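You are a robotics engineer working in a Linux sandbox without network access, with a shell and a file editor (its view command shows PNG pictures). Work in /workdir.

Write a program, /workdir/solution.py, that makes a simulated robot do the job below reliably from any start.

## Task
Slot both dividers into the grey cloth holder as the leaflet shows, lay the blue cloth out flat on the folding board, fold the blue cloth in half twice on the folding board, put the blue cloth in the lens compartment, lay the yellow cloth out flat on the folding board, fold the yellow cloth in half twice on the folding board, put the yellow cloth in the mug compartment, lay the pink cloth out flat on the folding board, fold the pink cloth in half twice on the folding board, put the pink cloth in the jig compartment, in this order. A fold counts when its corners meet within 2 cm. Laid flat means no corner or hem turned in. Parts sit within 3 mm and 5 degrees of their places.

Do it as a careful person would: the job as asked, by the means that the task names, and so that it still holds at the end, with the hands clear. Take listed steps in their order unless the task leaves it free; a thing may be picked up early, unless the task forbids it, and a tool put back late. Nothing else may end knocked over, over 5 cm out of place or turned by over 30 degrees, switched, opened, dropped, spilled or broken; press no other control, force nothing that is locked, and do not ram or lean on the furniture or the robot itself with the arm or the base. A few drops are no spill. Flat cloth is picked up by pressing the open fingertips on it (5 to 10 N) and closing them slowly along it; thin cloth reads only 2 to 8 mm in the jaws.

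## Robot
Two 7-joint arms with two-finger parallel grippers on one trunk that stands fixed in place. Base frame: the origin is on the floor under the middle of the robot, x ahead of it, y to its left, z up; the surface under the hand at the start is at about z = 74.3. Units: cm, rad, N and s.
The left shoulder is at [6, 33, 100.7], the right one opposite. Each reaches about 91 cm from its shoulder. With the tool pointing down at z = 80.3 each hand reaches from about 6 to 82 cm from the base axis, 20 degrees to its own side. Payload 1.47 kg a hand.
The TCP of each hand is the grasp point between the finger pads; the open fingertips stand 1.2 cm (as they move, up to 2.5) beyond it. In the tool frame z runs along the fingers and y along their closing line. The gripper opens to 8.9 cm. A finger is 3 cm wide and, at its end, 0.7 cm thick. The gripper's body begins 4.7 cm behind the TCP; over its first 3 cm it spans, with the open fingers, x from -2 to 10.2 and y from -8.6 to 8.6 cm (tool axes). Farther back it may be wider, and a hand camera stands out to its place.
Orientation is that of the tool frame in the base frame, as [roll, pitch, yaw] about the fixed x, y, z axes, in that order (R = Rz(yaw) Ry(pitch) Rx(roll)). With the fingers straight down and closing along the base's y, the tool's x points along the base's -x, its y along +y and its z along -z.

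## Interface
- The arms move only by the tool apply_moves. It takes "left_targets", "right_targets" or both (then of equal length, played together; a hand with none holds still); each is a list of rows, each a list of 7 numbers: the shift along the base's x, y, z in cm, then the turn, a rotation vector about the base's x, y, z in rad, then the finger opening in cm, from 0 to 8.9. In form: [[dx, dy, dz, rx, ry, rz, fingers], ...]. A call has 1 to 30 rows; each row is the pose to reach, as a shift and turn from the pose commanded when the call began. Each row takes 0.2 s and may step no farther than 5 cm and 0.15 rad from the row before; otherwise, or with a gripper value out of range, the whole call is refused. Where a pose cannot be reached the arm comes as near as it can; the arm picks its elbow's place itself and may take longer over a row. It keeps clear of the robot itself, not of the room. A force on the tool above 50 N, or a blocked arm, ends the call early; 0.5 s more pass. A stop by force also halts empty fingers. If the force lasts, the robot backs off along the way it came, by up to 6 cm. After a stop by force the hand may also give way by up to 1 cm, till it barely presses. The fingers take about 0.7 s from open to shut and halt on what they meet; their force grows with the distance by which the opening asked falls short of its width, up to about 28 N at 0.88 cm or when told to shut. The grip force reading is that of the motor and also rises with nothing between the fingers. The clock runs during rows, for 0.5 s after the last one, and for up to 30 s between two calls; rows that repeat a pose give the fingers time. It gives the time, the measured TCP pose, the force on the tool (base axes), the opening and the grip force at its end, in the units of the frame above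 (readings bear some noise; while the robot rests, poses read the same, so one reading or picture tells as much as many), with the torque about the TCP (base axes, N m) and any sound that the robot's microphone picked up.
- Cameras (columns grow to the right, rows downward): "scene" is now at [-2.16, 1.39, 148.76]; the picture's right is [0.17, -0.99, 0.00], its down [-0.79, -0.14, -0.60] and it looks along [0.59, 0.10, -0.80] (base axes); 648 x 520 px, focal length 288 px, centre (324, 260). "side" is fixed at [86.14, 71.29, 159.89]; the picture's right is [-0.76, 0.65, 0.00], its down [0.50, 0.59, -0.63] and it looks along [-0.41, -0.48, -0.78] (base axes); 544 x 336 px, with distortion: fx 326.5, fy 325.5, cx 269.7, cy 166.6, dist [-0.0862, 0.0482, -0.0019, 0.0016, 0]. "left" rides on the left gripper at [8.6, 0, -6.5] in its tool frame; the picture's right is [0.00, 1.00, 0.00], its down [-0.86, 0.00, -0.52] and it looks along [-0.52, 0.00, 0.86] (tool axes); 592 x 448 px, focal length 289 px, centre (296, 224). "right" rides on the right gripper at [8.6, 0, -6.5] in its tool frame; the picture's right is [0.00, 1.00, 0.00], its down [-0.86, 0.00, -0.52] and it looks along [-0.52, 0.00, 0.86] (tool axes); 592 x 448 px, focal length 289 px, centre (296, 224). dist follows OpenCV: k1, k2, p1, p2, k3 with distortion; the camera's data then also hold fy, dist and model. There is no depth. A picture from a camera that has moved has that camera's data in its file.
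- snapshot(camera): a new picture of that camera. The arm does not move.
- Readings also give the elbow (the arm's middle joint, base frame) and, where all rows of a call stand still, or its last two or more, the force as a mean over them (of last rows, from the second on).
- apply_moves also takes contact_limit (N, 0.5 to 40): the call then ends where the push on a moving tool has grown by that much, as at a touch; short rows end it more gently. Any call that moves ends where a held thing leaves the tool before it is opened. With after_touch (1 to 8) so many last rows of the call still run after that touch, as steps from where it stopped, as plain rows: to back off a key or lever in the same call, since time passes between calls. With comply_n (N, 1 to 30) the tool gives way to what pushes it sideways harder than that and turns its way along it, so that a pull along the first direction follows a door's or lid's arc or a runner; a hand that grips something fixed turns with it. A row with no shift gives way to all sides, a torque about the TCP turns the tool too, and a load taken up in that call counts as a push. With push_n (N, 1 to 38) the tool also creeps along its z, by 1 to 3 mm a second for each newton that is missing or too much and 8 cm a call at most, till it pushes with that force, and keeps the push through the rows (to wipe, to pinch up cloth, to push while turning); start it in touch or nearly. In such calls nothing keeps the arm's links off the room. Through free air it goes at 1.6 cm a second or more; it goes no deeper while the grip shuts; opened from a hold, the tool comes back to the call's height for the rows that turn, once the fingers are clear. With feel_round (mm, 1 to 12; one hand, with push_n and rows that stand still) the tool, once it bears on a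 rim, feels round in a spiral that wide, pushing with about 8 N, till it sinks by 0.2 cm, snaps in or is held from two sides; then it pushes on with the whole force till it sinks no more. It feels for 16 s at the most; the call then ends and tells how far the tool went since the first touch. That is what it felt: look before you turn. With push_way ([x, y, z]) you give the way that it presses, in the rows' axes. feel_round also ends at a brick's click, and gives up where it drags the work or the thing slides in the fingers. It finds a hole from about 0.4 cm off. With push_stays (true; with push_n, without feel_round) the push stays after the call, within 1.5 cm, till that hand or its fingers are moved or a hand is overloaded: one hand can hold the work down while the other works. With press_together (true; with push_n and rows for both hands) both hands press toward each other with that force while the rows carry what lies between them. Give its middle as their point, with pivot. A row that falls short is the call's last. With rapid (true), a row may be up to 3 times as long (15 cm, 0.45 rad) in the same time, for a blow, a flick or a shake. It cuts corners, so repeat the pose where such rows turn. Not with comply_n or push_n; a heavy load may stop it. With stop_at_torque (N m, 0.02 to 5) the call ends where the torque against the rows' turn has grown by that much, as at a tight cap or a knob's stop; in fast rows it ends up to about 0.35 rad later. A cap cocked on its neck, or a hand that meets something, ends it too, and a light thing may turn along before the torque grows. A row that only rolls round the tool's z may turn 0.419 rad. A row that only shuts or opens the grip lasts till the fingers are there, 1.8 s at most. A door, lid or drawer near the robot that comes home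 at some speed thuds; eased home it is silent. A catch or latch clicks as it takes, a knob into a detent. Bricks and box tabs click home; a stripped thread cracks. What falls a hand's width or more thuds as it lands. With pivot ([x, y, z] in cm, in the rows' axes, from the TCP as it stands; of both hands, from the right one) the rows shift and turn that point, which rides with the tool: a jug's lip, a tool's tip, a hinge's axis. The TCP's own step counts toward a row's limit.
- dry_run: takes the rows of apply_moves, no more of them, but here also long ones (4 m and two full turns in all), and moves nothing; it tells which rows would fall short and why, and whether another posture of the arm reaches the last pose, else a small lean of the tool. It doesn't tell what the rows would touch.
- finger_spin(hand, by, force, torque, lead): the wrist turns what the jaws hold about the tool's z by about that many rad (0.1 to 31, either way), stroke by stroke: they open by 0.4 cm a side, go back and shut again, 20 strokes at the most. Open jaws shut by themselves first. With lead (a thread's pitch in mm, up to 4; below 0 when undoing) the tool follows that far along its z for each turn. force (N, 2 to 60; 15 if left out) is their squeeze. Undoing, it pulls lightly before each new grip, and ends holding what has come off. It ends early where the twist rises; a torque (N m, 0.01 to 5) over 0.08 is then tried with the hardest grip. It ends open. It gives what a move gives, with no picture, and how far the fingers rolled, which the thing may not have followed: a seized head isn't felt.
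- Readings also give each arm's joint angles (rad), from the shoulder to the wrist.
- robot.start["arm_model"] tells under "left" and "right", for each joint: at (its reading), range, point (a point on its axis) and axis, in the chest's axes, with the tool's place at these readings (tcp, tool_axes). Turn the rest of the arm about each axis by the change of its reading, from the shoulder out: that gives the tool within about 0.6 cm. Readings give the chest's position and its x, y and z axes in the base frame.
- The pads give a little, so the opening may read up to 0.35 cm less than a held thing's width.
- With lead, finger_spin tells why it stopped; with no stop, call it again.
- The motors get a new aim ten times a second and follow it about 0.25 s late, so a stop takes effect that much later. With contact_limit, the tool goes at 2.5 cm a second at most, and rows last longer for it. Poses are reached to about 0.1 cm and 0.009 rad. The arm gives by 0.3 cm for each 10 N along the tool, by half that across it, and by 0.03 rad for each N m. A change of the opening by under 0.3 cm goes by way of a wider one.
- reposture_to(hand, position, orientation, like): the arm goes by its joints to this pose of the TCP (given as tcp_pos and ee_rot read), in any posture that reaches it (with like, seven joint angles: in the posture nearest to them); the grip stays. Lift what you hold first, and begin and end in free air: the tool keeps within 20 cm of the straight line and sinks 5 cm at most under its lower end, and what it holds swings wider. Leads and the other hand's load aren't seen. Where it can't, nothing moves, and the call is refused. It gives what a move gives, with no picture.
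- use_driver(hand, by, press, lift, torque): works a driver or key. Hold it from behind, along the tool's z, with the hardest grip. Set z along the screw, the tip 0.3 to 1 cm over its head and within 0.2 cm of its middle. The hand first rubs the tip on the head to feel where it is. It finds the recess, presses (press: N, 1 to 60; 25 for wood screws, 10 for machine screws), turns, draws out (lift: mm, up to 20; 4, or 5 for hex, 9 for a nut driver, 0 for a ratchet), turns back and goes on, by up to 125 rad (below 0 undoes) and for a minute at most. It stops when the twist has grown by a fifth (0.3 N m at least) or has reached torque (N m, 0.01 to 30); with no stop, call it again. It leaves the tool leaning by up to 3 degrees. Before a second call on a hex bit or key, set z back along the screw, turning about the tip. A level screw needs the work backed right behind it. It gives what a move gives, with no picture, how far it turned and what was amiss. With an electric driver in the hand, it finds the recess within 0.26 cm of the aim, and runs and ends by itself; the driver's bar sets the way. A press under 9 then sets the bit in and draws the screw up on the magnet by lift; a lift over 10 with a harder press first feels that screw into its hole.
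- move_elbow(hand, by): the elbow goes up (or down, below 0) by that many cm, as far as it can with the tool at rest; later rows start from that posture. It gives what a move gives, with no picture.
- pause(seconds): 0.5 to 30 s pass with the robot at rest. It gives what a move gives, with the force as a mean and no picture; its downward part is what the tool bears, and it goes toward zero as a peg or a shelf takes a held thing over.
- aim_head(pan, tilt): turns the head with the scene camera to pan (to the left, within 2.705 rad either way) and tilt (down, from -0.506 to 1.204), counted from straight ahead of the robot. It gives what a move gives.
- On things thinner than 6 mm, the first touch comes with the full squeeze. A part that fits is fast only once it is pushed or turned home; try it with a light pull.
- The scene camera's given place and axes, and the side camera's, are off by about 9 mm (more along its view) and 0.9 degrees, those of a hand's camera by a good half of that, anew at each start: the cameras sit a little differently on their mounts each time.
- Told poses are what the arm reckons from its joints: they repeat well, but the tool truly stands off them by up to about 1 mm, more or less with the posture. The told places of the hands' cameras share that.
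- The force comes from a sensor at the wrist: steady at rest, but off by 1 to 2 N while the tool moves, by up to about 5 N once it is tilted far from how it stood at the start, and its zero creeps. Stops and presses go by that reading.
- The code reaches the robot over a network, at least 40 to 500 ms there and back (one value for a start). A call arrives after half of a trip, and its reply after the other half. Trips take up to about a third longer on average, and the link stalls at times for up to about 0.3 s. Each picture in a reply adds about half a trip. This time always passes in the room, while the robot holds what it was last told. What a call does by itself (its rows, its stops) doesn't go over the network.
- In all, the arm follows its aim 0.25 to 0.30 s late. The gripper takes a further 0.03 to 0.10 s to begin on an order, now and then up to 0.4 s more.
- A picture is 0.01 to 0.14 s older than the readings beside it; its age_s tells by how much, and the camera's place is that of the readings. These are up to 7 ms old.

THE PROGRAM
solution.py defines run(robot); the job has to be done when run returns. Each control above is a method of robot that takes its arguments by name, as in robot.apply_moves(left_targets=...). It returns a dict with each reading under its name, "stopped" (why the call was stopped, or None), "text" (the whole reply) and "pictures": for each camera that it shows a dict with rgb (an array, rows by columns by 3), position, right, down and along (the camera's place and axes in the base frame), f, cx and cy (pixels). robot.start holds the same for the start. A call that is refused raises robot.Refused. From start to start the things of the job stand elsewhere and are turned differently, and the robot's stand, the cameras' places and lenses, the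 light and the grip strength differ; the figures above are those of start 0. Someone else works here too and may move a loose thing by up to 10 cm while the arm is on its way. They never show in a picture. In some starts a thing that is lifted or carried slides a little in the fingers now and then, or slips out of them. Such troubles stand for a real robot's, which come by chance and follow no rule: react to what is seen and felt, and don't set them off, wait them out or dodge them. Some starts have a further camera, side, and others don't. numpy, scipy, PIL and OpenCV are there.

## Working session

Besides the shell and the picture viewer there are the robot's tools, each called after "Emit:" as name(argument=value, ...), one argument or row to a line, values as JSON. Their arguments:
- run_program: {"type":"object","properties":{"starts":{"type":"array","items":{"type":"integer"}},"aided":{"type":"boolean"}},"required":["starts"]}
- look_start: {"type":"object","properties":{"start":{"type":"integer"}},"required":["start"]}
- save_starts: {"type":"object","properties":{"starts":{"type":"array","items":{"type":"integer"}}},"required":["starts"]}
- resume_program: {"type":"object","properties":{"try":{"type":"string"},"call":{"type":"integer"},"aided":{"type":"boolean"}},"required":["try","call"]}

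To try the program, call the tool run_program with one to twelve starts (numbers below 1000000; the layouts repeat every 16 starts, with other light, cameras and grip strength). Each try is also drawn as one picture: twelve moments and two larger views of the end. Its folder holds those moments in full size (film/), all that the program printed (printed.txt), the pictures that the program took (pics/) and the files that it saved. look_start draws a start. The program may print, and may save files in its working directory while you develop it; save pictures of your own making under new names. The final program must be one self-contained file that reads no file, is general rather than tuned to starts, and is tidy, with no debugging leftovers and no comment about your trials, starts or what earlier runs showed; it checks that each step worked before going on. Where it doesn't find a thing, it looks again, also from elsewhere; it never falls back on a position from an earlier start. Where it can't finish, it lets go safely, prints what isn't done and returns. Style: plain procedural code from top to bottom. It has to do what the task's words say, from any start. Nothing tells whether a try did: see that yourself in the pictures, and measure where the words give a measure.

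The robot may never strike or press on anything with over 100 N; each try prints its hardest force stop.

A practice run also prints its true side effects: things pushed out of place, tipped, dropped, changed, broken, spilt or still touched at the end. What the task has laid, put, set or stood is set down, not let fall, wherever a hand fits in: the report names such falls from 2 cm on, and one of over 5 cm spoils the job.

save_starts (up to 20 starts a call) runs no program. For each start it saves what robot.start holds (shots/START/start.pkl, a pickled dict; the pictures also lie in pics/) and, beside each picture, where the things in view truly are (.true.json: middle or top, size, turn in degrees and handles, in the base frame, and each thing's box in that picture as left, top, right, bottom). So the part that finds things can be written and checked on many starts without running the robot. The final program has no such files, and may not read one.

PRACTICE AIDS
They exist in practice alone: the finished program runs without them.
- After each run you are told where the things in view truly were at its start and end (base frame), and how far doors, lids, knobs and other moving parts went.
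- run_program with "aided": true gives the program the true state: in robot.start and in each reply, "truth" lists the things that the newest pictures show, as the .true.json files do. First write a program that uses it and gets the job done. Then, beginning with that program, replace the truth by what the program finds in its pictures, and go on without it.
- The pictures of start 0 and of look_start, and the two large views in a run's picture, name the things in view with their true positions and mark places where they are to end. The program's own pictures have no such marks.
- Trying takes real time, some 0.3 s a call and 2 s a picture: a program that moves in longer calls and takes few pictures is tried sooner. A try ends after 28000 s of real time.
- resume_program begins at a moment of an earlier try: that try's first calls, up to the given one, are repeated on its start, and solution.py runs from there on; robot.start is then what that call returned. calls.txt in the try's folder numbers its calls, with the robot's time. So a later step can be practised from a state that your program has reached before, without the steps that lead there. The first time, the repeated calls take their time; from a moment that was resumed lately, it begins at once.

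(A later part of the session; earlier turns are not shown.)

Emit:
run_program(
  starts=[312,313,314,315,316,317,318,319,320,321,322,323],
)

```text
start 312: the program crashed; ended at 1807 s after 819 calls; force stops 0; side effects: cl lens cloth is still touched; picture: runs/065_start312/film.png
truly, at the start (base frame, cm): green divider middle [64.0, 3.5, 76.6], turned -90.0 degrees; orange divider middle [68.0, 3.5, 76.6], turned -90.0 degrees; blue cloth middle [39.4, 35.0, 75.8], its own corners [[47.2, 27.0, 74.3], [49.6, 44.0, 75.1], [32.3, 44.8, 76.7], [32.8, 24.1, 74.2]], 47% lying open; folding board top [45.0, 3.5, 74.3], turned 90.0 degrees; lens compartment top [38.9, -24.9, 74.4], turned 90.0 degrees; yellow cloth middle [49.8, 33.5, 75.5], its own corners [[44.5, 24.4, 74.1], [53.7, 24.6, 74.1], [55.0, 40.8, 74.1], [44.6, 39.2, 74.1]], 31% lying open; mug compartment top [38.9, -42.1, 74.4], turned 90.0 degrees; pink cloth middle [65.4, 33.7, 75.3], its own corners [[74.3, 23.6, 74.1], [73.8, 44.3, 74.1], [57.9, 42.8, 74.1], [55.8, 25.4, 74.1]], 50% lying open; jig compartment top [56.1, -24.9, 74.4], turned 90.0 degrees; leaflet middle [81.6, -9.5, 87.3], turned -92.0 degrees
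truly, at the end (base frame, cm): green divider middle [47.6, -33.5, 76.6], turned -90.0 degrees; orange divider middle [47.6, -33.5, 76.6], turned 180.0 degrees; blue cloth middle [32.8, 1.9, 95.3], its own corners [[39.2, 12.0, 101.1], [39.6, -5.1, 100.9], [32.1, -5.9, 85.8], [27.0, 11.7, 84.8]], 34% lying open; folding board top [45.0, 3.5, 74.3], turned 90.0 degrees; lens compartment top [38.9, -24.9, 74.4], turned 90.0 degrees; yellow cloth middle [49.9, 33.1, 75.4], its own corners [[46.7, 22.6, 74.1], [54.8, 24.1, 74.1], [55.0, 40.9, 74.1], [43.6, 38.0, 74.1]], 32% lying open; mug compartment top [38.9, -42.1, 74.4], turned 90.0 degrees; pink cloth middle [65.4, 33.5, 75.2], its own corners [[74.3, 23.6, 74.1], [73.8, 44.3, 74.1], [57.9, 42.8, 74.1], [56.6, 23.3, 74.1]], 52% lying open; jig compartment top [56.1, -24.9, 74.4], turned 90.0 degrees
[blue 1 rejected 929] Traceback (most recent call last):
  File "<frozen runpy>", line 203, in _run_module_as_main
  File "<frozen runpy>", line 88, in _run_code
  File "solution.py", line 2012, in run
    step(job, colour)
    ~~~~^^^^^^^^^^^^^
  File "solution.py", line 1987, in put_away
    outline = lay_out(job, colour, attempt > 0)
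  File "solution.py", line 1662, in lay_out
    spread(job, apart - 0.4, max(CLOTH - edge["span"], 0))
    ~~~~~~^^^^^^^^^^^^^^^^^^^^^^^^^^^^^^^^^^^^^^^^^^^^^^^^
  File "solution.py", line 1589, in spread
    draw_out(job, apart, [(behind, HANG + 4), (behind, HANG), (behind + 2, HANG - 8)], -0.2)
    ~~~~~~~~^^^^^^^^^^^^^^^^^^^^^^^^^^^^^^^^^^^^^^^^^^^^^^^^^^^^^^^^^^^^^^^^^^^^^^^^^^^^^^^^
  File "solution.py", line 1528, in draw_out
    if not move(job, ways, step=2.2):
           ~~~~^^^^^^^^^^^^^^^^^^^^^
  File "solution.py", line 212, in move
    if fell_short(send(job, rows, **options)):
                  ~~~~^^^^^^^^^^^^^^^^^^^^^^
  File "solution.py", line 2026, in send
    raise TimeoutError("test cut-off at %.0f s" % job["reply"]["time"])
TimeoutError: test cut-off at 1807 s

start 313: the program ran to its end; ended at 1629 s after 736 calls; force stops 0; side effects: none; picture: runs/065_start313/film.png
truly, at the start (base frame, cm): green divider middle [64.0, 3.5, 76.6], turned -90.0 degrees; orange divider middle [68.0, 3.5, 76.6], turned -90.0 degrees; blue cloth middle [37.0, 33.9, 75.4], its own corners [[42.7, 26.2, 76.0], [48.3, 42.3, 74.6], [28.1, 43.3, 74.1], [29.0, 24.6, 74.4]], 47% lying open; folding board top [45.0, 3.5, 74.3], turned 90.0 degrees; lens compartment top [38.9, -24.9, 74.4], turned 90.0 degrees; yellow cloth middle [49.8, 33.5, 75.5], its own corners [[44.1, 24.5, 74.1], [53.7, 24.6, 74.1], [55.0, 40.8, 74.1], [44.6, 39.1, 74.1]], 31% lying open; mug compartment top [38.9, -42.1, 74.4], turned 90.0 degrees; pink cloth middle [64.9, 33.7, 75.3], its own corners [[73.5, 23.5, 74.1], [72.9, 44.3, 74.1], [57.2, 42.9, 74.1], [55.4, 26.8, 74.1]], 49% lying open; jig compartment top [56.1, -24.9, 74.4], turned 90.0 degrees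; leaflet middle [80.6, -7.6, 87.3], turned -93.0 degrees
truly, at the end (base frame, cm): green divider middle [47.5, -33.5, 76.6], turned -90.0 degrees; orange divider middle [47.5, -33.5, 76.6], turned 180.0 degrees; blue cloth middle [39.3, -26.1, 75.1], its own corners [[45.8, -20.2, 74.7], [45.0, -19.2, 75.0], [44.7, -20.0, 75.4], [45.4, -20.4, 74.5]], 27% lying open; folding board top [45.0, 3.5, 74.3], turned 90.0 degrees; lens compartment top [38.9, -24.9, 74.4], turned 90.0 degrees; yellow cloth middle [37.6, -42.1, 75.0], its own corners [[32.3, -35.8, 74.6], [31.9, -35.9, 74.8], [31.8, -35.9, 75.3], [32.5, -35.4, 74.5]], 27% lying open; mug compartment top [38.9, -42.1, 74.4], turned 90.0 degrees; pink cloth middle [56.4, -26.1, 74.9], its own corners [[48.7, -30.4, 75.2], [49.4, -31.3, 74.8], [49.9, -31.3, 74.7], [49.9, -31.5, 74.5]], 27% lying open; jig compartment top [56.1, -24.9, 74.4], turned 90.0 degrees
[blue 0 stowed 595] [yellow 1 stowed 1230] [pink 0 stowed 1625]

start 314: the program crashed; ended at 1901 s after 866 calls; force stops 0; side effects: cl lens cloth is still touched; picture: runs/065_start314/film.png
truly, at the start (base frame, cm): green divider middle [64.0, 3.5, 76.6], turned -90.0 degrees; orange divider middle [70.3, 3.2, 76.2], turned -91.0 degrees; blue cloth middle [38.0, 36.1, 75.3], its own corners [[45.8, 27.2, 76.0], [50.5, 44.4, 74.7], [31.5, 46.6, 74.1], [31.0, 23.9, 74.8]], 52% lying open; folding board top [45.0, 3.5, 74.3], turned 90.0 degrees; lens compartment top [38.9, -24.9, 74.4], turned 90.0 degrees; yellow cloth middle [49.8, 33.5, 75.5], its own corners [[44.0, 24.5, 74.1], [53.7, 24.6, 74.1], [55.0, 40.8, 74.1], [44.6, 39.2, 74.1]], 31% lying open; mug compartment top [38.9, -42.1, 74.4], turned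 90.0 degrees; pink cloth middle [65.1, 35.2, 75.3], its own corners [[73.9, 25.0, 74.1], [73.3, 45.8, 74.1], [57.2, 44.5, 74.1], [55.6, 27.6, 74.1]], 50% lying open; jig compartment top [56.1, -24.9, 74.4], turned 90.0 degrees
truly, at the end (base frame, cm): green divider middle [47.5, -33.5, 76.6], turned -90.0 degrees; orange divider middle [47.5, -33.5, 76.6], turned -180.0 degrees; blue cloth middle [39.8, -25.1, 75.0], its own corners [[45.8, -18.9, 74.6], [44.4, -18.3, 74.6], [44.5, -18.5, 74.7], [45.1, -18.9, 74.5]], 28% lying open; folding board top [45.0, 3.5, 74.3], turned 90.0 degrees; lens compartment top [38.9, -24.9, 74.4], turned 90.0 degrees; yellow cloth middle [49.8, 33.2, 75.4], its own corners [[48.8, 23.7, 74.1], [54.7, 24.8, 74.1], [55.0, 40.9, 74.1], [43.8, 38.2, 74.1]], 32% lying open; mug compartment top [38.9, -42.1, 74.4], turned 90.0 degrees; pink cloth middle [65.1, 35.2, 75.3], its own corners [[73.9, 25.0, 74.1], [73.3, 45.8, 74.1], [57.2, 44.6, 74.1], [55.6, 27.6, 74.1]], 50% lying open; jig compartment top [56.1, -24.9, 74.4], turned 90.0 degrees; leaflet middle [82.4, 2.2, 87.3], turned -89.0 degrees
[blue 0 rejected 792] Traceback (most recent call last):
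  File "<frozen runpy>", line 203, in _run_module_as_main
  File "<frozen runpy>", line 88, in _run_code
  File "solution.py", line 2012, in run
    step(job, colour)
    ~~~~^^^^^^^^^^^^^
  File "solution.py", line 1990, in put_away
    if outline is not None and stow(job, colour, outline, side, attempt):
                               ~~~~^^^^^^^^^^^^^^^^^^^^^^^^^^^^^^^^^^^^^
  File "solution.py", line 2040, in stow
    result = _stow(job, colour, outline, side, attempt)
  File "solution.py", line 1975, in stow
    and corners_meet(job, colour, outline, np.array([ahead, spine]), yaw, attempt)):
        ~~~~~~~~~~~~^^^^^^^^^^^^^^^^^^^^^^^^^^^^^^^^^^^^^^^^^^^^^^^^^^^^^^^^^^^^^^
  File "solution.py", line 1898, in corners_meet
    thickness = pat(job, "right", centre + (corner + (-0.35, 0.35)) @ inward, bearing(-inward[0]))
  File "solution.py", line 1880, in pat
    clear_cloth(job, [hand])
    ~~~~~~~~~~~^^^^^^^^^^^^^
  File "solution.py", line 1250, in clear_cloth
    rise(job, hands, job["board"][2] + 5, step=1.5)
    ~~~~^^^^^^^^^^^^^^^^^^^^^^^^^^^^^^^^^^^^^^^^^^^
  File "solution.py", line 235, in rise
    move(job, {h: changed(commanded(job, h), z=max(z, job["pose"][h][2])) for h in hands}, **options)
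    ~~~~^^^^^^^^^^^^^^^^^^^^^^^^^^^^^^^^^^^^^^^^^^^^^^^^^^^^^^^^^^^^^^^^^^^^^^^^^^^^^^^^^^^^^^^^^^^^^
  File "solution.py", line 212, in move
    if fell_short(send(job, rows, **options)):
                  ~~~~^^^^^^^^^^^^^^^^^^^^^^
  File "solution.py", line 2026, in send
    raise TimeoutError("test cut-off at %.0f s" % job["reply"]["time"])
TimeoutError: test cut-off at 1900 s

start 315: the program crashed; ended at 1906 s after 868 calls; force stops 0; side effects: cl jig cloth is still touched; picture: runs/065_start315/film.png
truly, at the start (base frame, cm): green divider middle [64.0, 3.5, 76.6], turned -90.0 degrees; orange divider middle [68.0, 3.5, 76.6], turned -90.0 degrees; blue cloth middle [36.4, 34.9, 75.3], its own corners [[41.1, 26.5, 74.4], [48.0, 43.2, 74.9], [29.7, 45.4, 76.1], [30.5, 22.5, 74.1]], 52% lying open; folding board top [45.0, 3.5, 74.3], turned 90.0 degrees; lens compartment top [38.9, -24.9, 74.4], turned 90.0 degrees; yellow cloth middle [49.8, 33.5, 75.5], its own corners [[44.3, 24.4, 74.1], [53.7, 24.6, 74.1], [55.0, 40.8, 74.1], [44.6, 39.2, 74.1]], 31% lying open; mug compartment top [38.9, -42.1, 74.4], turned 90.0 degrees; pink cloth middle [66.8, 37.7, 75.2], its own corners [[75.6, 28.6, 74.1], [74.5, 48.2, 74.1], [59.5, 47.0, 74.1], [56.8, 28.6, 74.1]], 50% lying open; jig compartment top [56.1, -24.9, 74.4], turned 90.0 degrees
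truly, at the end (base frame, cm): green divider middle [47.5, -33.6, 76.6], turned -90.0 degrees; orange divider middle [47.5, -33.5, 76.6], turned -180.0 degrees; blue cloth middle [39.6, -23.2, 74.9], its own corners [[44.2, -16.6, 74.5], [43.9, -16.6, 75.8], [44.2, -16.6, 76.1], [43.3, -16.6, 75.8]], 27% lying open; folding board top [45.0, 3.5, 74.3], turned 90.0 degrees; lens compartment top [38.9, -24.9, 74.4], turned 90.0 degrees; yellow cloth middle [37.6, -42.8, 75.1], its own corners [[32.9, -36.8, 74.5], [32.2, -37.1, 75.7], [31.9, -36.3, 75.0], [32.3, -36.5, 74.8]], 27% lying open; mug compartment top [38.9, -42.1, 74.4], turned 90.0 degrees; pink cloth middle [45.0, 3.6, 74.5], its own corners [[58.7, -9.4, 74.4], [57.7, 15.9, 74.7], [32.2, 15.9, 74.6], [34.6, -8.3, 74.4]], 97% lying open; jig compartment top [56.1, -24.9, 74.4], turned 90.0 degrees; leaflet middle [83.2, 7.8, 87.3], turned -88.0 degrees
[blue 0 stowed 534] [yellow 0 stowed 954] Traceback (most recent call last):
  File "<frozen runpy>", line 203, in _run_module_as_main
  File "<frozen runpy>", line 88, in _run_code
  File "solution.py", line 2012, in run
    step(job, colour)
    ~~~~^^^^^^^^^^^^^
  File "solution.py", line 1987, in put_away
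    outline = lay_out(job, colour, attempt > 0)
  File "solution.py", line 1655, in lay_out
    swivel(job, outline, turn_to_far_side(job, edge))
    ~~~~~~^^^^^^^^^^^^^^^^^^^^^^^^^^^^^^^^^^^^^^^^^^^
  File "solution.py", line 1315, in swivel
    slide(job, {h: [pose(middle + t * (centre - middle) + room[h] * outer_side(h, yaw + t * turn),
    ~~~~~^^^^^^^^^^^^^^^^^^^^^^^^^^^^^^^^^^^^^^^^^^^^^^^^^^^^^^^^^^^^^^^^^^^^^^^^^^^^^^^^^^^^^^^^^
                         job["board"][2], yaw + t * turn) for t in np.linspace(0, 1, 13)] for h in HANDS})
                         ^^^^^^^^^^^^^^^^^^^^^^^^^^^^^^^^^^^^^^^^^^^^^^^^^^^^^^^^^^^^^^^^^^^^^^^^^^^^^^^^^
  File "solution.py", line 1274, in slide
    clear_cloth(job, ways)
    ~~~~~~~~~~~^^^^^^^^^^^
  File "solution.py", line 1250, in clear_cloth
    rise(job, hands, job["board"][2] + 5, step=1.5)
    ~~~~^^^^^^^^^^^^^^^^^^^^^^^^^^^^^^^^^^^^^^^^^^^
  File "solution.py", line 235, in rise
    move(job, {h: changed(commanded(job, h), z=max(z, job["pose"][h][2])) for h in hands}, **options)
    ~~~~^^^^^^^^^^^^^^^^^^^^^^^^^^^^^^^^^^^^^^^^^^^^^^^^^^^^^^^^^^^^^^^^^^^^^^^^^^^^^^^^^^^^^^^^^^^^^
  File "solution.py", line 212, in move
    if fell_short(send(job, rows, **options)):
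                  ~~~~^^^^^^^^^^^^^^^^^^^^^^
  File "solution.py", line 2026, in send
    raise TimeoutError("test cut-off at %.0f s" % job["reply"]["time"])
TimeoutError: test cut-off at 1906 s

start 316: the program ran to its end; ended at 1763 s after 936 calls; force stops 0; side effects: none; picture: runs/065_start316/film.png
truly, at the start (base frame, cm): green divider middle [69.1, 13.6, 76.6], turned -90.0 degrees; orange divider middle [73.0, 13.5, 76.6], turned -90.0 degrees; blue cloth middle [40.8, 45.5, 75.2], its own corners [[48.9, 37.6, 74.1], [50.7, 55.1, 74.1], [32.7, 55.0, 74.1], [31.6, 35.3, 74.1]], 50% lying open; folding board top [50.0, 13.5, 74.3], turned 90.0 degrees; lens compartment top [43.9, -14.9, 74.4], turned 90.0 degrees; yellow cloth middle [54.8, 43.5, 75.5], its own corners [[49.0, 34.5, 74.1], [58.7, 34.6, 74.1], [60.0, 50.8, 74.1], [49.6, 49.2, 74.1]], 31% lying open; mug compartment top [43.9, -32.1, 74.4], turned 90.0 degrees; pink cloth middle [72.2, 46.7, 74.2], its own corners [[87.1, 35.0, 74.1], [84.1, 60.8, 74.2], [58.0, 57.6, 74.6], [60.9, 32.7, 74.2]], 100% lying open; jig compartment top [61.1, -14.9, 74.4], turned 90.0 degrees; leaflet middle [87.5, 12.4, 87.3], turned -86.0 degrees
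truly, at the end (base frame, cm): green divider middle [69.3, 13.6, 75.8], turned -86.0 degrees; orange divider middle [72.8, 13.4, 76.7], turned -90.0 degrees; blue cloth middle [40.8, 45.5, 75.2], its own corners [[48.9, 37.6, 74.1], [50.7, 55.1, 74.1], [32.7, 55.0, 74.1], [31.6, 35.3, 74.1]], 50% lying open; folding board top [50.0, 13.5, 74.3], turned 90.0 degrees; lens compartment top [43.9, -14.9, 74.4], turned 90.0 degrees; yellow cloth middle [54.8, 43.5, 75.5], its own corners [[49.0, 34.5, 74.1], [58.7, 34.6, 74.1], [60.0, 50.8, 74.1], [49.6, 49.2, 74.1]], 31% lying open; mug compartment top [43.9, -32.1, 74.4], turned 90.0 degrees; pink cloth middle [72.2, 46.7, 74.2], its own corners [[87.1, 35.0, 74.1], [84.1, 60.8, 74.2], [58.0, 57.6, 74.6], [60.9, 32.7, 74.2]], 100% lying open; jig compartment top [61.1, -14.9, 74.4], turned 90.0 degrees; leaflet middle [87.5, 12.4, 87.3], turned -86.0 degrees
Stopped, as it would not go into its slots. Not done: slot the green divider; slot the orange divider; lay out, fold and stow the blue cloth; lay out, fold and stow the yellow cloth; lay out, fold and stow the pink cloth

start 317: the program crashed; ended at 1901 s after 899 calls; force stops 0; side effects: cl lens cloth is still touched; picture: runs/065_start317/film.png
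truly, at the start (base frame, cm): green divider middle [59.0, -31.5, 76.6], turned -90.0 degrees; orange divider middle [63.0, -31.5, 76.6], turned -90.0 degrees; blue cloth middle [34.0, 3.1, 75.6], its own corners [[41.7, -4.7, 76.8], [45.8, 12.1, 74.1], [25.0, 10.7, 75.1], [26.9, -10.1, 74.3]], 52% lying open; folding board top [40.0, -31.5, 74.3], turned 90.0 degrees; lens compartment top [33.9, -59.9, 74.4], turned 90.0 degrees; yellow cloth middle [44.8, -1.5, 75.5], its own corners [[39.0, -10.5, 74.1], [48.7, -10.4, 74.1], [50.0, 5.8, 74.1], [39.6, 4.1, 74.1]], 31% lying open; mug compartment top [33.9, -77.1, 74.4], turned 90.0 degrees; pink cloth middle [60.9, 2.3, 75.3], its own corners [[67.2, -5.5, 75.4], [72.4, 10.6, 74.1], [51.2, 9.8, 74.4], [50.9, -7.6, 74.1]], 48% lying open; jig compartment top [51.1, -59.9, 74.4], turned 90.0 degrees; leaflet middle [79.0, -22.8, 87.3], turned -83.0 degrees
truly, at the end (base frame, cm): green divider middle [42.4, -68.5, 76.6], turned -90.0 degrees; orange divider middle [42.4, -68.5, 76.7], turned 180.0 degrees; blue cloth middle [49.5, -31.2, 74.9], its own corners [[41.1, -21.5, 74.9], [44.8, -21.2, 74.7], [52.2, -41.6, 75.8], [51.4, -40.4, 74.6]], 37% lying open; folding board top [40.0, -31.5, 74.3], turned 90.0 degrees; lens compartment top [33.9, -59.9, 74.4], turned 90.0 degrees; yellow cloth middle [45.4, -2.3, 75.4], its own corners [[46.9, -12.2, 74.6], [51.9, -11.6, 74.1], [50.0, 5.9, 74.1], [38.4, 1.9, 74.1]], 33% lying open; mug compartment top [33.9, -77.1, 74.4], turned 90.0 degrees; pink cloth middle [60.9, 2.3, 75.3], its own corners [[67.2, -5.5, 75.4], [72.4, 10.6, 74.1], [51.2, 9.8, 74.4], [51.0, -7.6, 74.1]], 48% lying open; jig compartment top [51.1, -59.9, 74.4], turned 90.0 degrees; leaflet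 middle [79.0, -22.8, 87.3], turned -83.0 degrees
free free [blue 2 rejected 1422] free free Traceback (most recent call last):
  File "<frozen runpy>", line 203, in _run_module_as_main
  File "<frozen runpy>", line 88, in _run_code
  File "solution.py", line 2012, in run
    step(job, colour)
    ~~~~^^^^^^^^^^^^^
  File "solution.py", line 1987, in put_away
    outline = lay_out(job, colour, attempt > 0)
  File "solution.py", line 1655, in lay_out
    swivel(job, outline, turn_to_far_side(job, edge))
    ~~~~~~^^^^^^^^^^^^^^^^^^^^^^^^^^^^^^^^^^^^^^^^^^^
  File "solution.py", line 1313, in swivel
    shove(job, middle, yaw + np.pi / 2, centre, turn)
    ~~~~~^^^^^^^^^^^^^^^^^^^^^^^^^^^^^^^^^^^^^^^^^^^^
  File "solution.py", line 1282, in shove
    slide(job, {hand: [first, changed(swung(first, np.append(point, 0), turn * UP), by=goal - point)]})
    ~~~~~^^^^^^^^^^^^^^^^^^^^^^^^^^^^^^^^^^^^^^^^^^^^^^^^^^^^^^^^^^^^^^^^^^^^^^^^^^^^^^^^^^^^^^^^^^^^^^
  File "solution.py", line 1273, in slide
    move(job, ways, step=1.0, turn=0.1, hold=1, push_n=6, push_way=DOWN)
    ~~~~^^^^^^^^^^^^^^^^^^^^^^^^^^^^^^^^^^^^^^^^^^^^^^^^^^^^^^^^^^^^^^^^
  File "solution.py", line 212, in move
    if fell_short(send(job, rows, **options)):
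                  ~~~~^^^^^^^^^^^^^^^^^^^^^^
  File "solution.py", line 2026, in send
    raise TimeoutError("test cut-off at %.0f s" % job["reply"]["time"])
TimeoutError: test cut-off at 1901 s

start 318: the program crashed; ended at 1737 s after 801 calls; force stops 0; side effects: none; picture: runs/065_start318/film.png
truly, at the start (base frame, cm): green divider middle [69.0, 8.5, 76.6], turned -90.0 degrees; orange divider middle [73.0, 8.5, 76.6], turned -90.0 degrees; blue cloth middle [44.8, 41.0, 75.8], its own corners [[53.0, 32.9, 74.2], [53.5, 50.0, 76.5], [38.2, 51.1, 74.1], [38.3, 29.9, 74.1]], 46% lying open; folding board top [50.0, 8.5, 74.3], turned 90.0 degrees; lens compartment top [43.9, -19.9, 74.4], turned 90.0 degrees; yellow cloth middle [54.8, 38.5, 75.5], its own corners [[49.7, 29.3, 74.1], [58.7, 29.6, 74.1], [60.0, 45.8, 74.1], [49.6, 44.2, 74.1]], 31% lying open; mug compartment top [43.9, -37.1, 74.4], turned 90.0 degrees; pink cloth middle [73.5, 41.4, 74.1], its own corners [[89.7, 31.5, 74.1], [83.7, 56.7, 74.2], [58.4, 50.8, 75.1], [63.9, 26.1, 74.2]], 100% lying open; jig compartment top [61.1, -19.9, 74.4], turned 90.0 degrees
truly, at the end (base frame, cm): green divider middle [52.5, -28.5, 76.6], turned -90.0 degrees; orange divider middle [52.5, -28.5, 76.6], turned 180.0 degrees; blue cloth middle [49.8, 10.2, 74.6], its own corners [[63.0, -3.0, 74.5], [38.1, -1.4, 76.0], [37.9, 21.9, 74.4], [61.2, 21.9, 74.4]], 96% lying open; folding board top [50.0, 8.5, 74.3], turned 90.0 degrees; lens compartment top [43.9, -19.9, 74.4], turned 90.0 degrees; yellow cloth middle [55.1, 36.5, 75.7], its own corners [[53.9, 25.8, 74.1], [60.7, 28.4, 74.1], [59.9, 45.8, 74.1], [47.8, 39.1, 74.1]], 31% lying open; mug compartment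 top [43.9, -37.1, 74.4], turned 90.0 degrees; pink cloth middle [73.4, 41.4, 74.1], its own corners [[89.7, 31.5, 74.1], [83.7, 56.7, 74.2], [58.3, 50.9, 74.1], [63.9, 26.1, 74.2]], 100% lying open; jig compartment top [61.1, -19.9, 74.4], turned 90.0 degrees
Traceback (most recent call last):
  File "solution.py", line 2012, in run
    step(job, colour)
    ~~~~^^^^^^^^^^^^^
  File "solution.py", line 1987, in put_away
    outline = lay_out(job, colour, attempt > 0)
  File "solution.py", line 1645, in lay_out
    turn_out(job, tips[np.argmax(widths)], diagonals[np.argmax(widths)])
    ~~~~~~~~^^^^^^^^^^^^^^^^^^^^^^^^^^^^^^^^^^^^^^^^^^^^^^^^^^^^^^^^^^^^
  File "solution.py", line 1605, in turn_out
    clear_cloth(job, [hand])
    ~~~~~~~~~~~^^^^^^^^^^^^^
  File "solution.py", line 1251, in clear_cloth
    rise(job, hands, job["board"][2] + 11)
    ~~~~^^^^^^^^^^^^^^^^^^^^^^^^^^^^^^^^^^
  File "solution.py", line 235, in rise
    move(job, {h: changed(commanded(job, h), z=max(z, job["pose"][h][2])) for h in hands}, **options)
    ~~~~^^^^^^^^^^^^^^^^^^^^^^^^^^^^^^^^^^^^^^^^^^^^^^^^^^^^^^^^^^^^^^^^^^^^^^^^^^^^^^^^^^^^^^^^^^^^^
  File "solution.py", line 212, in move
    if fell_short(send(job, rows, **options)):
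                  ~~~~^^^^^^^^^^^^^^^^^^^^^^
  File "solution.py", line 2026, in send
    raise TimeoutError("test cut-off at %.0f s" % job["reply"]["time"])
TimeoutError: test cut-off at 1737 s

start 319: the program crashed; ended at 1901 s after 885 calls; force stops 0; side effects: none; picture: runs/065_start319/film.png
truly, at the start (base frame, cm): green divider middle [74.0, 2.9, 76.6], turned -90.0 degrees; orange divider middle [78.0, 3.5, 76.6], turned -90.0 degrees; blue cloth middle [50.0, 34.2, 76.0], its own corners [[56.5, 25.9, 74.1], [60.2, 42.3, 75.9], [43.0, 44.4, 76.2], [41.4, 22.9, 74.1]], 49% lying open; folding board top [55.0, 3.5, 74.3], turned 90.0 degrees; lens compartment top [48.9, -24.9, 74.4], turned 90.0 degrees; yellow cloth middle [59.8, 33.5, 75.5], its own corners [[54.3, 24.5, 74.1], [63.7, 24.6, 74.1], [65.0, 40.8, 74.1], [54.6, 39.2, 74.1]], 31% lying open; mug compartment top [48.9, -42.1, 74.4], turned 90.0 degrees; pink cloth middle [75.5, 34.7, 75.2], its own corners [[86.0, 25.6, 74.7], [84.2, 45.5, 74.1], [66.3, 43.2, 74.1], [67.4, 24.5, 74.1]], 51% lying open; jig compartment top [66.1, -24.9, 74.4], turned 90.0 degrees
truly, at the end (base frame, cm): green divider middle [57.6, -33.5, 76.6], turned -90.0 degrees; orange divider middle [57.6, -33.5, 76.6], turned -180.0 degrees; blue cloth middle [48.3, -25.9, 74.9], its own corners [[42.6, -19.0, 75.4], [42.2, -19.8, 75.0], [42.3, -20.5, 74.8], [42.9, -19.5, 74.6]], 27% lying open; folding board top [55.0, 3.5, 74.3], turned 90.0 degrees; lens compartment top [48.9, -24.9, 74.4], turned 90.0 degrees; yellow cloth middle [49.3, -41.8, 75.1], its own corners [[55.1, -36.3, 74.6], [54.9, -35.8, 74.9], [55.2, -35.6, 74.6], [55.0, -38.0, 74.8]], 27% lying open; mug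 compartment top [48.9, -42.1, 74.4], turned 90.0 degrees; pink cloth middle [54.8, 3.9, 74.9], its own corners [[61.8, 11.5, 74.6], [60.4, 12.2, 74.4], [59.9, 11.4, 74.4], [59.8, -8.6, 75.2]], 35% lying open; jig compartment top [66.1, -24.9, 74.4], turned 90.0 degrees; leaflet middle [93.3, 3.6, 87.3], turned -81.0 degrees
[blue 0 stowed 553] [yellow 1 stowed 1435] Traceback (most recent call last):
  File "<frozen runpy>", line 203, in _run_module_as_main
  File "<frozen runpy>", line 88, in _run_code
  File "solution.py", line 2012, in run
    step(job, colour)
    ~~~~^^^^^^^^^^^^^
  File "solution.py", line 1990, in put_away
    if outline is not None and stow(job, colour, outline, side, attempt):
                               ~~~~^^^^^^^^^^^^^^^^^^^^^^^^^^^^^^^^^^^^^
  File "solution.py", line 2040, in stow
    result = _stow(job, colour, outline, side, attempt)
  File "solution.py", line 1978, in stow
    unfold(job, colour, bearing(-ahead), side)
    ~~~~~~^^^^^^^^^^^^^^^^^^^^^^^^^^^^^^^^^^^^
  File "solution.py", line 1766, in unfold
    peel(job, colour, forward - side * np.pi / 2, 2, 0.5 + 0.15 * side)
    ~~~~^^^^^^^^^^^^^^^^^^^^^^^^^^^^^^^^^^^^^^^^^^^^^^^^^^^^^^^^^^^^^^^
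  File "solution.py", line 1464, in peel
    shove(job, middle, side + np.pi / 2, board_point(job, *(on_board(job, middle) @ way + shift) * way), 0)
    ~~~~~^^^^^^^^^^^^^^^^^^^^^^^^^^^^^^^^^^^^^^^^^^^^^^^^^^^^^^^^^^^^^^^^^^^^^^^^^^^^^^^^^^^^^^^^^^^^^^^^^^
  File "solution.py", line 1282, in shove
    slide(job, {hand: [first, changed(swung(first, np.append(point, 0), turn * UP), by=goal - point)]})
    ~~~~~^^^^^^^^^^^^^^^^^^^^^^^^^^^^^^^^^^^^^^^^^^^^^^^^^^^^^^^^^^^^^^^^^^^^^^^^^^^^^^^^^^^^^^^^^^^^^^
  File "solution.py", line 1271, in slide
    if set_down(job, {h: way[0] for h, way in ways.items()}, 4):
       ~~~~~~~~^^^^^^^^^^^^^^^^^^^^^^^^^^^^^^^^^^^^^^^^^^^^^^^^
  File "solution.py", line 1259, in set_down
    touch_down(job, hand, q[2] - 1.8, force, step=0.4)
    ~~~~~~~~~~^^^^^^^^^^^^^^^^^^^^^^^^^^^^^^^^^^^^^^^^
  File "solution.py", line 229, in touch_down
    if move(job, {hand: changed(commanded(job, hand), z=lowest)}, step=step, contact_limit=force):
       ~~~~^^^^^^^^^^^^^^^^^^^^^^^^^^^^^^^^^^^^^^^^^^^^^^^^^^^^^^^^^^^^^^^^^^^^^^^^^^^^^^^^^^^^^^
  File "solution.py", line 212, in move
    if fell_short(send(job, rows, **options)):
                  ~~~~^^^^^^^^^^^^^^^^^^^^^^
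  File "solution.py", line 2026, in send
    raise TimeoutError("test cut-off at %.0f s" % job["reply"]["time"])
TimeoutError: test cut-off at 1901 s

start 320: the program crashed; ended at 1905 s after 884 calls; force stops 0; side effects: none; picture: runs/065_start320/film.png
truly, at the start (base frame, cm): green divider middle [69.0, 13.5, 76.6], turned -90.0 degrees; orange divider middle [73.0, 13.5, 76.6], turned -90.0 degrees; blue cloth middle [42.8, 45.5, 75.4], its own corners [[48.0, 37.5, 75.8], [54.5, 53.0, 74.2], [35.3, 55.5, 74.1], [33.3, 38.0, 74.4]], 47% lying open; folding board top [50.0, 13.5, 74.3], turned 90.0 degrees; lens compartment top [43.9, -14.9, 74.4], turned 90.0 degrees; yellow cloth middle [54.8, 43.5, 75.5], its own corners [[49.5, 34.4, 74.1], [58.7, 34.6, 74.1], [60.0, 50.8, 74.1], [49.6, 49.1, 74.1]], 31% lying open; mug compartment top [43.9, -32.1, 74.4], turned 90.0 degrees; pink cloth middle [71.2, 47.3, 75.2], its own corners [[81.6, 38.4, 74.7], [78.9, 58.6, 74.1], [64.5, 56.0, 74.1], [61.1, 38.2, 74.1]], 51% lying open; jig compartment top [61.1, -14.9, 74.4], turned 90.0 degrees
truly, at the end (base frame, cm): green divider middle [52.5, -23.5, 76.6], turned -90.0 degrees; orange divider middle [52.5, -23.5, 76.6], turned -180.0 degrees; blue cloth middle [42.9, -15.1, 75.0], its own corners [[36.6, -9.3, 75.4], [37.4, -10.4, 74.5], [37.1, -9.2, 74.6], [36.3, -9.6, 75.2]], 26% lying open; folding board top [50.0, 13.5, 74.3], turned 90.0 degrees; lens compartment top [43.9, -14.9, 74.4], turned 90.0 degrees; yellow cloth middle [44.3, -33.2, 74.9], its own corners [[50.3, -27.0, 74.5], [50.3, -27.2, 74.7], [50.3, -26.3, 74.9], [49.6, -27.3, 75.2]], 28% lying open; mug compartment top [43.9, -32.1, 74.4], turned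 90.0 degrees; pink cloth middle [42.0, 8.0, 74.5], its own corners [[29.4, 1.3, 72.9], [28.9, 1.8, 73.4], [54.3, 1.8, 74.8], [55.0, 2.8, 74.4]], 52% lying open; jig compartment top [61.1, -14.9, 74.4], turned 90.0 degrees
[blue 3 stowed 1302] [yellow 0 stowed 1644] Traceback (most recent call last):
  File "<frozen runpy>", line 203, in _run_module_as_main
  File "<frozen runpy>", line 88, in _run_code
  File "solution.py", line 2012, in run
    step(job, colour)
    ~~~~^^^^^^^^^^^^^
  File "solution.py", line 1989, in put_away
    outline = None if side is None else fold_again(job, colour, side, attempt)
                                        ~~~~~~~~~~^^^^^^^^^^^^^^^^^^^^^^^^^^^^
  File "solution.py", line 1917, in fold_again
    grip = grip_at_edge(job, "left", colour, outline, side, aside, share, hold, 2)
  File "solution.py", line 1830, in grip_at_edge
    elif scoop(job, hand, a + share * (b - a), hold, depth, thickness):
         ~~~~~^^^^^^^^^^^^^^^^^^^^^^^^^^^^^^^^^^^^^^^^^^^^^^^^^^^^^^^^
  File "solution.py", line 1797, in scoop
    if take(way_in[:2]):
       ~~~~^^^^^^^^^^^^
  File "solution.py", line 1794, in take
    return move(job, {hand: way}, **options)
  File "solution.py", line 212, in move
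    if fell_short(send(job, rows, **options)):
                  ~~~~^^^^^^^^^^^^^^^^^^^^^^
  File "solution.py", line 2026, in send
    raise TimeoutError("test cut-off at %.0f s" % job["reply"]["time"])
TimeoutError: test cut-off at 1904 s

start 321: the program ran to its end; ended at 1547 s after 721 calls; force stops 0; side effects: none; picture: runs/065_start321/film.png
truly, at the start (base frame, cm): green divider middle [69.0, -1.5, 76.6], turned -90.0 degrees; orange divider middle [77.2, 0.7, 76.2], turned -89.0 degrees; blue cloth middle [42.3, 26.6, 75.4], its own corners [[49.4, 18.3, 74.1], [53.6, 33.0, 77.0], [33.2, 36.2, 74.1], [31.7, 15.2, 74.2]], 53% lying open; folding board top [50.0, -1.5, 74.3], turned 90.0 degrees; lens compartment top [43.9, -29.9, 74.4], turned 90.0 degrees; yellow cloth middle [54.8, 28.6, 75.5], its own corners [[49.1, 19.6, 74.1], [58.7, 19.6, 74.1], [60.0, 35.8, 74.1], [49.7, 34.2, 74.1]], 31% lying open; mug compartment top [43.9, -47.1, 74.4], turned 90.0 degrees; pink cloth middle [73.4, 33.4, 74.1], its own corners [[85.0, 18.2, 74.1], [88.5, 44.0, 74.2], [62.5, 47.7, 74.1], [59.8, 22.5, 76.7]], 100% lying open; jig compartment top [61.1, -29.9, 74.4], turned 90.0 degrees
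truly, at the end (base frame, cm): green divider middle [52.6, -38.5, 76.6], turned -90.0 degrees; orange divider middle [52.6, -38.5, 76.6], turned 180.0 degrees; blue cloth middle [43.6, -30.6, 74.8], its own corners [[37.7, -23.6, 75.3], [37.5, -24.2, 74.7], [37.4, -25.6, 74.8], [37.8, -24.6, 74.6]], 28% lying open; folding board top [50.0, -1.5, 74.3], turned 90.0 degrees; lens compartment top [43.9, -29.9, 74.4], turned 90.0 degrees; yellow cloth middle [42.7, -48.1, 74.9], its own corners [[36.7, -41.6, 74.6], [37.1, -41.8, 74.5], [37.3, -41.7, 75.2], [37.2, -41.4, 74.9]], 28% lying open; mug compartment top [43.9, -47.1, 74.4], turned 90.0 degrees; pink cloth middle [61.5, -30.3, 74.9], its own corners [[54.5, -35.6, 75.2], [55.1, -36.1, 74.8], [55.5, -36.3, 74.7], [55.4, -36.3, 74.5]], 27% lying open; jig compartment top [61.1, -29.9, 74.4], turned 90.0 degrees
[blue 0 stowed 570] [yellow 0 stowed 1158] [pink 0 stowed 1544]

start 322: the program crashed; ended at 1790 s after 879 calls; force stops 0; side effects: cl lens cloth is still touched; picture: runs/065_start322/film.png
truly, at the start (base frame, cm): green divider middle [59.0, -21.5, 76.6], turned -90.0 degrees; orange divider middle [63.0, -21.5, 76.6], turned -90.0 degrees; blue cloth middle [33.2, 11.3, 75.5], its own corners [[40.1, 2.6, 77.0], [45.5, 19.4, 74.2], [25.6, 20.7, 74.1], [27.1, 0.9, 74.3]], 44% lying open; folding board top [40.0, -21.5, 74.3], turned 90.0 degrees; lens compartment top [33.9, -49.9, 74.4], turned 90.0 degrees; yellow cloth middle [44.8, 8.5, 75.5], its own corners [[39.1, -0.5, 74.1], [48.6, -0.4, 74.1], [50.0, 15.8, 74.1], [39.6, 14.2, 74.1]], 31% lying open; mug compartment top [33.9, -67.1, 74.4], turned 90.0 degrees; pink cloth middle [63.1, 11.6, 74.2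], its own corners [[75.2, -3.1, 74.1], [77.8, 22.6, 74.2], [51.7, 25.6, 74.1], [49.7, 0.0, 76.1]], 100% lying open; jig compartment top [51.1, -49.9, 74.4], turned 90.0 degrees; leaflet middle [75.1, -25.7, 87.3], turned -92.0 degrees
truly, at the end (base frame, cm): green divider middle [42.5, -58.5, 76.6], turned -90.0 degrees; orange divider middle [42.5, -58.5, 76.6], turned -180.0 degrees; blue cloth middle [40.5, -20.9, 74.7], its own corners [[47.5, -7.2, 74.4], [47.6, -9.1, 74.9], [45.1, -33.2, 74.4], [44.6, -32.2, 74.3]], 51% lying open; folding board top [40.0, -21.5, 74.3], turned 90.0 degrees; lens compartment top [33.9, -49.9, 74.4], turned 90.0 degrees; yellow cloth middle [44.6, 7.9, 75.3], its own corners [[43.2, -2.3, 74.1], [48.9, -0.4, 74.1], [50.0, 15.9, 74.1], [38.0, 12.1, 74.2]], 33% lying open; mug compartment top [33.9, -67.1, 74.4], turned 90.0 degrees; pink cloth middle [63.1, 11.6, 74.1], its own corners [[75.2, -3.1, 74.1], [77.8, 22.6, 74.2], [51.7, 25.6, 74.1], [49.8, 0.1, 76.2]], 100% lying open; jig compartment top [51.1, -49.9, 74.4], turned 90.0 degrees; leaflet middle [75.1, -25.7, 87.3], turned -92.0 degrees
Traceback (most recent call last):
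  File "solution.py", line 2012, in run
    step(job, colour)
    ~~~~^^^^^^^^^^^^^
  File "solution.py", line 1988, in put_away
    side = fold_once(job, colour, outline, attempt)
  File "solution.py", line 1751, in fold_once
    lay_hem(job, place, yaw, apart, 0.35, [OTHER[neat], neat])
    ~~~~~~~^^^^^^^^^^^^^^^^^^^^^^^^^^^^^^^^^^^^^^^^^^^^^^^^^^^
  File "solution.py", line 1567, in lay_hem
    clear_cloth(job, HANDS)
    ~~~~~~~~~~~^^^^^^^^^^^^
  File "solution.py", line 1250, in clear_cloth
    rise(job, hands, job["board"][2] + 5, step=1.5)
    ~~~~^^^^^^^^^^^^^^^^^^^^^^^^^^^^^^^^^^^^^^^^^^^
  File "solution.py", line 235, in rise
    move(job, {h: changed(commanded(job, h), z=max(z, job["pose"][h][2])) for h in hands}, **options)
    ~~~~^^^^^^^^^^^^^^^^^^^^^^^^^^^^^^^^^^^^^^^^^^^^^^^^^^^^^^^^^^^^^^^^^^^^^^^^^^^^^^^^^^^^^^^^^^^^^
  File "solution.py", line 212, in move
    if fell_short(send(job, rows, **options)):
                  ~~~~^^^^^^^^^^^^^^^^^^^^^^
  File "solution.py", line 2026, in send
    raise TimeoutError("test cut-off at %.0f s" % job["reply"]["time"])
TimeoutError: test cut-off at 1790 s

start 323: the program crashed; ended at 1903 s after 817 calls; force stops 0; side effects: none; picture: runs/065_start323/film.png
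truly, at the start (base frame, cm): green divider middle [69.0, 13.5, 76.6], turned -90.0 degrees; orange divider middle [73.0, 13.5, 76.6], turned -90.0 degrees; blue cloth middle [42.8, 45.9, 75.4], its own corners [[47.7, 38.7, 76.7], [53.7, 54.8, 75.2], [37.6, 56.3, 75.1], [38.0, 34.4, 74.3]], 50% lying open; folding board top [50.0, 13.5, 74.3], turned 90.0 degrees; lens compartment top [43.9, -14.9, 74.4], turned 90.0 degrees; yellow cloth middle [54.8, 43.5, 75.5], its own corners [[49.6, 34.4, 74.1], [58.7, 34.6, 74.1], [60.0, 50.8, 74.1], [49.6, 49.2, 74.1]], 31% lying open; mug compartment top [43.9, -32.1, 74.4], turned 90.0 degrees; pink cloth middle [70.2, 43.5, 75.2], its own corners [[80.6, 34.5, 74.7], [76.8, 54.3, 74.1], [62.3, 52.9, 74.1], [60.2, 34.3, 74.1]], 51% lying open; jig compartment top [61.1, -14.9, 74.4], turned 90.0 degrees
truly, at the end (base frame, cm): green divider middle [52.5, -23.5, 76.6], turned -90.0 degrees; orange divider middle [52.5, -23.5, 76.6], turned 180.0 degrees; blue cloth middle [41.4, 8.1, 74.6], its own corners [[54.4, 14.7, 74.4], [54.6, 13.3, 74.4], [29.4, 14.0, 72.5], [29.7, 14.7, 74.2]], 51% lying open; folding board top [50.0, 13.5, 74.3], turned 90.0 degrees; lens compartment top [43.9, -14.9, 74.4], turned 90.0 degrees; yellow cloth middle [54.7, 43.1, 75.4], its own corners [[52.3, 33.0, 74.1], [59.2, 34.5, 74.1], [60.0, 50.9, 74.1], [48.3, 47.5, 74.1]], 33% lying open; mug compartment top [43.9, -32.1, 74.4], turned 90.0 degrees; pink cloth middle [70.2, 43.5, 75.2], its own corners [[80.6, 34.5, 74.7], [76.8, 54.3, 74.1], [62.3, 52.9, 74.1], [60.2, 34.3, 74.1]], 51% lying open; jig compartment top [61.1, -14.9, 74.4], turned 90.0 degrees
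Traceback (most recent call last):
  File "solution.py", line 2012, in run
    step(job, colour)
    ~~~~^^^^^^^^^^^^^
  File "solution.py", line 1989, in put_away
    outline = None if side is None else fold_again(job, colour, side, attempt)
                                        ~~~~~~~~~~^^^^^^^^^^^^^^^^^^^^^^^^^^^^
  File "solution.py", line 1917, in fold_again
    grip = grip_at_edge(job, "left", colour, outline, side, aside, share, hold, 2)
  File "solution.py", line 1830, in grip_at_edge
    elif scoop(job, hand, a + share * (b - a), hold, depth, thickness):
         ~~~~~^^^^^^^^^^^^^^^^^^^^^^^^^^^^^^^^^^^^^^^^^^^^^^^^^^^^^^^^
  File "solution.py", line 1798, in scoop
    under_cloth = take(way_in[2:] + way_under, step=0.5, contact_limit=8) or job["pose"][hand][2] < job["table"] + 1
                  ~~~~^^^^^^^^^^^^^^^^^^^^^^^^^^^^^^^^^^^^^^^^^^^^^^^^^^^
  File "solution.py", line 1794, in take
    return move(job, {hand: way}, **options)
  File "solution.py", line 212, in move
    if fell_short(send(job, rows, **options)):
                  ~~~~^^^^^^^^^^^^^^^^^^^^^^
  File "solution.py", line 2026, in send
    raise TimeoutError("test cut-off at %.0f s" % job["reply"]["time"])
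TimeoutError: test cut-off at 1903 s
```

```bash
cd /workdir; cp final_064.py solution.py
```

```text
(no output)
```

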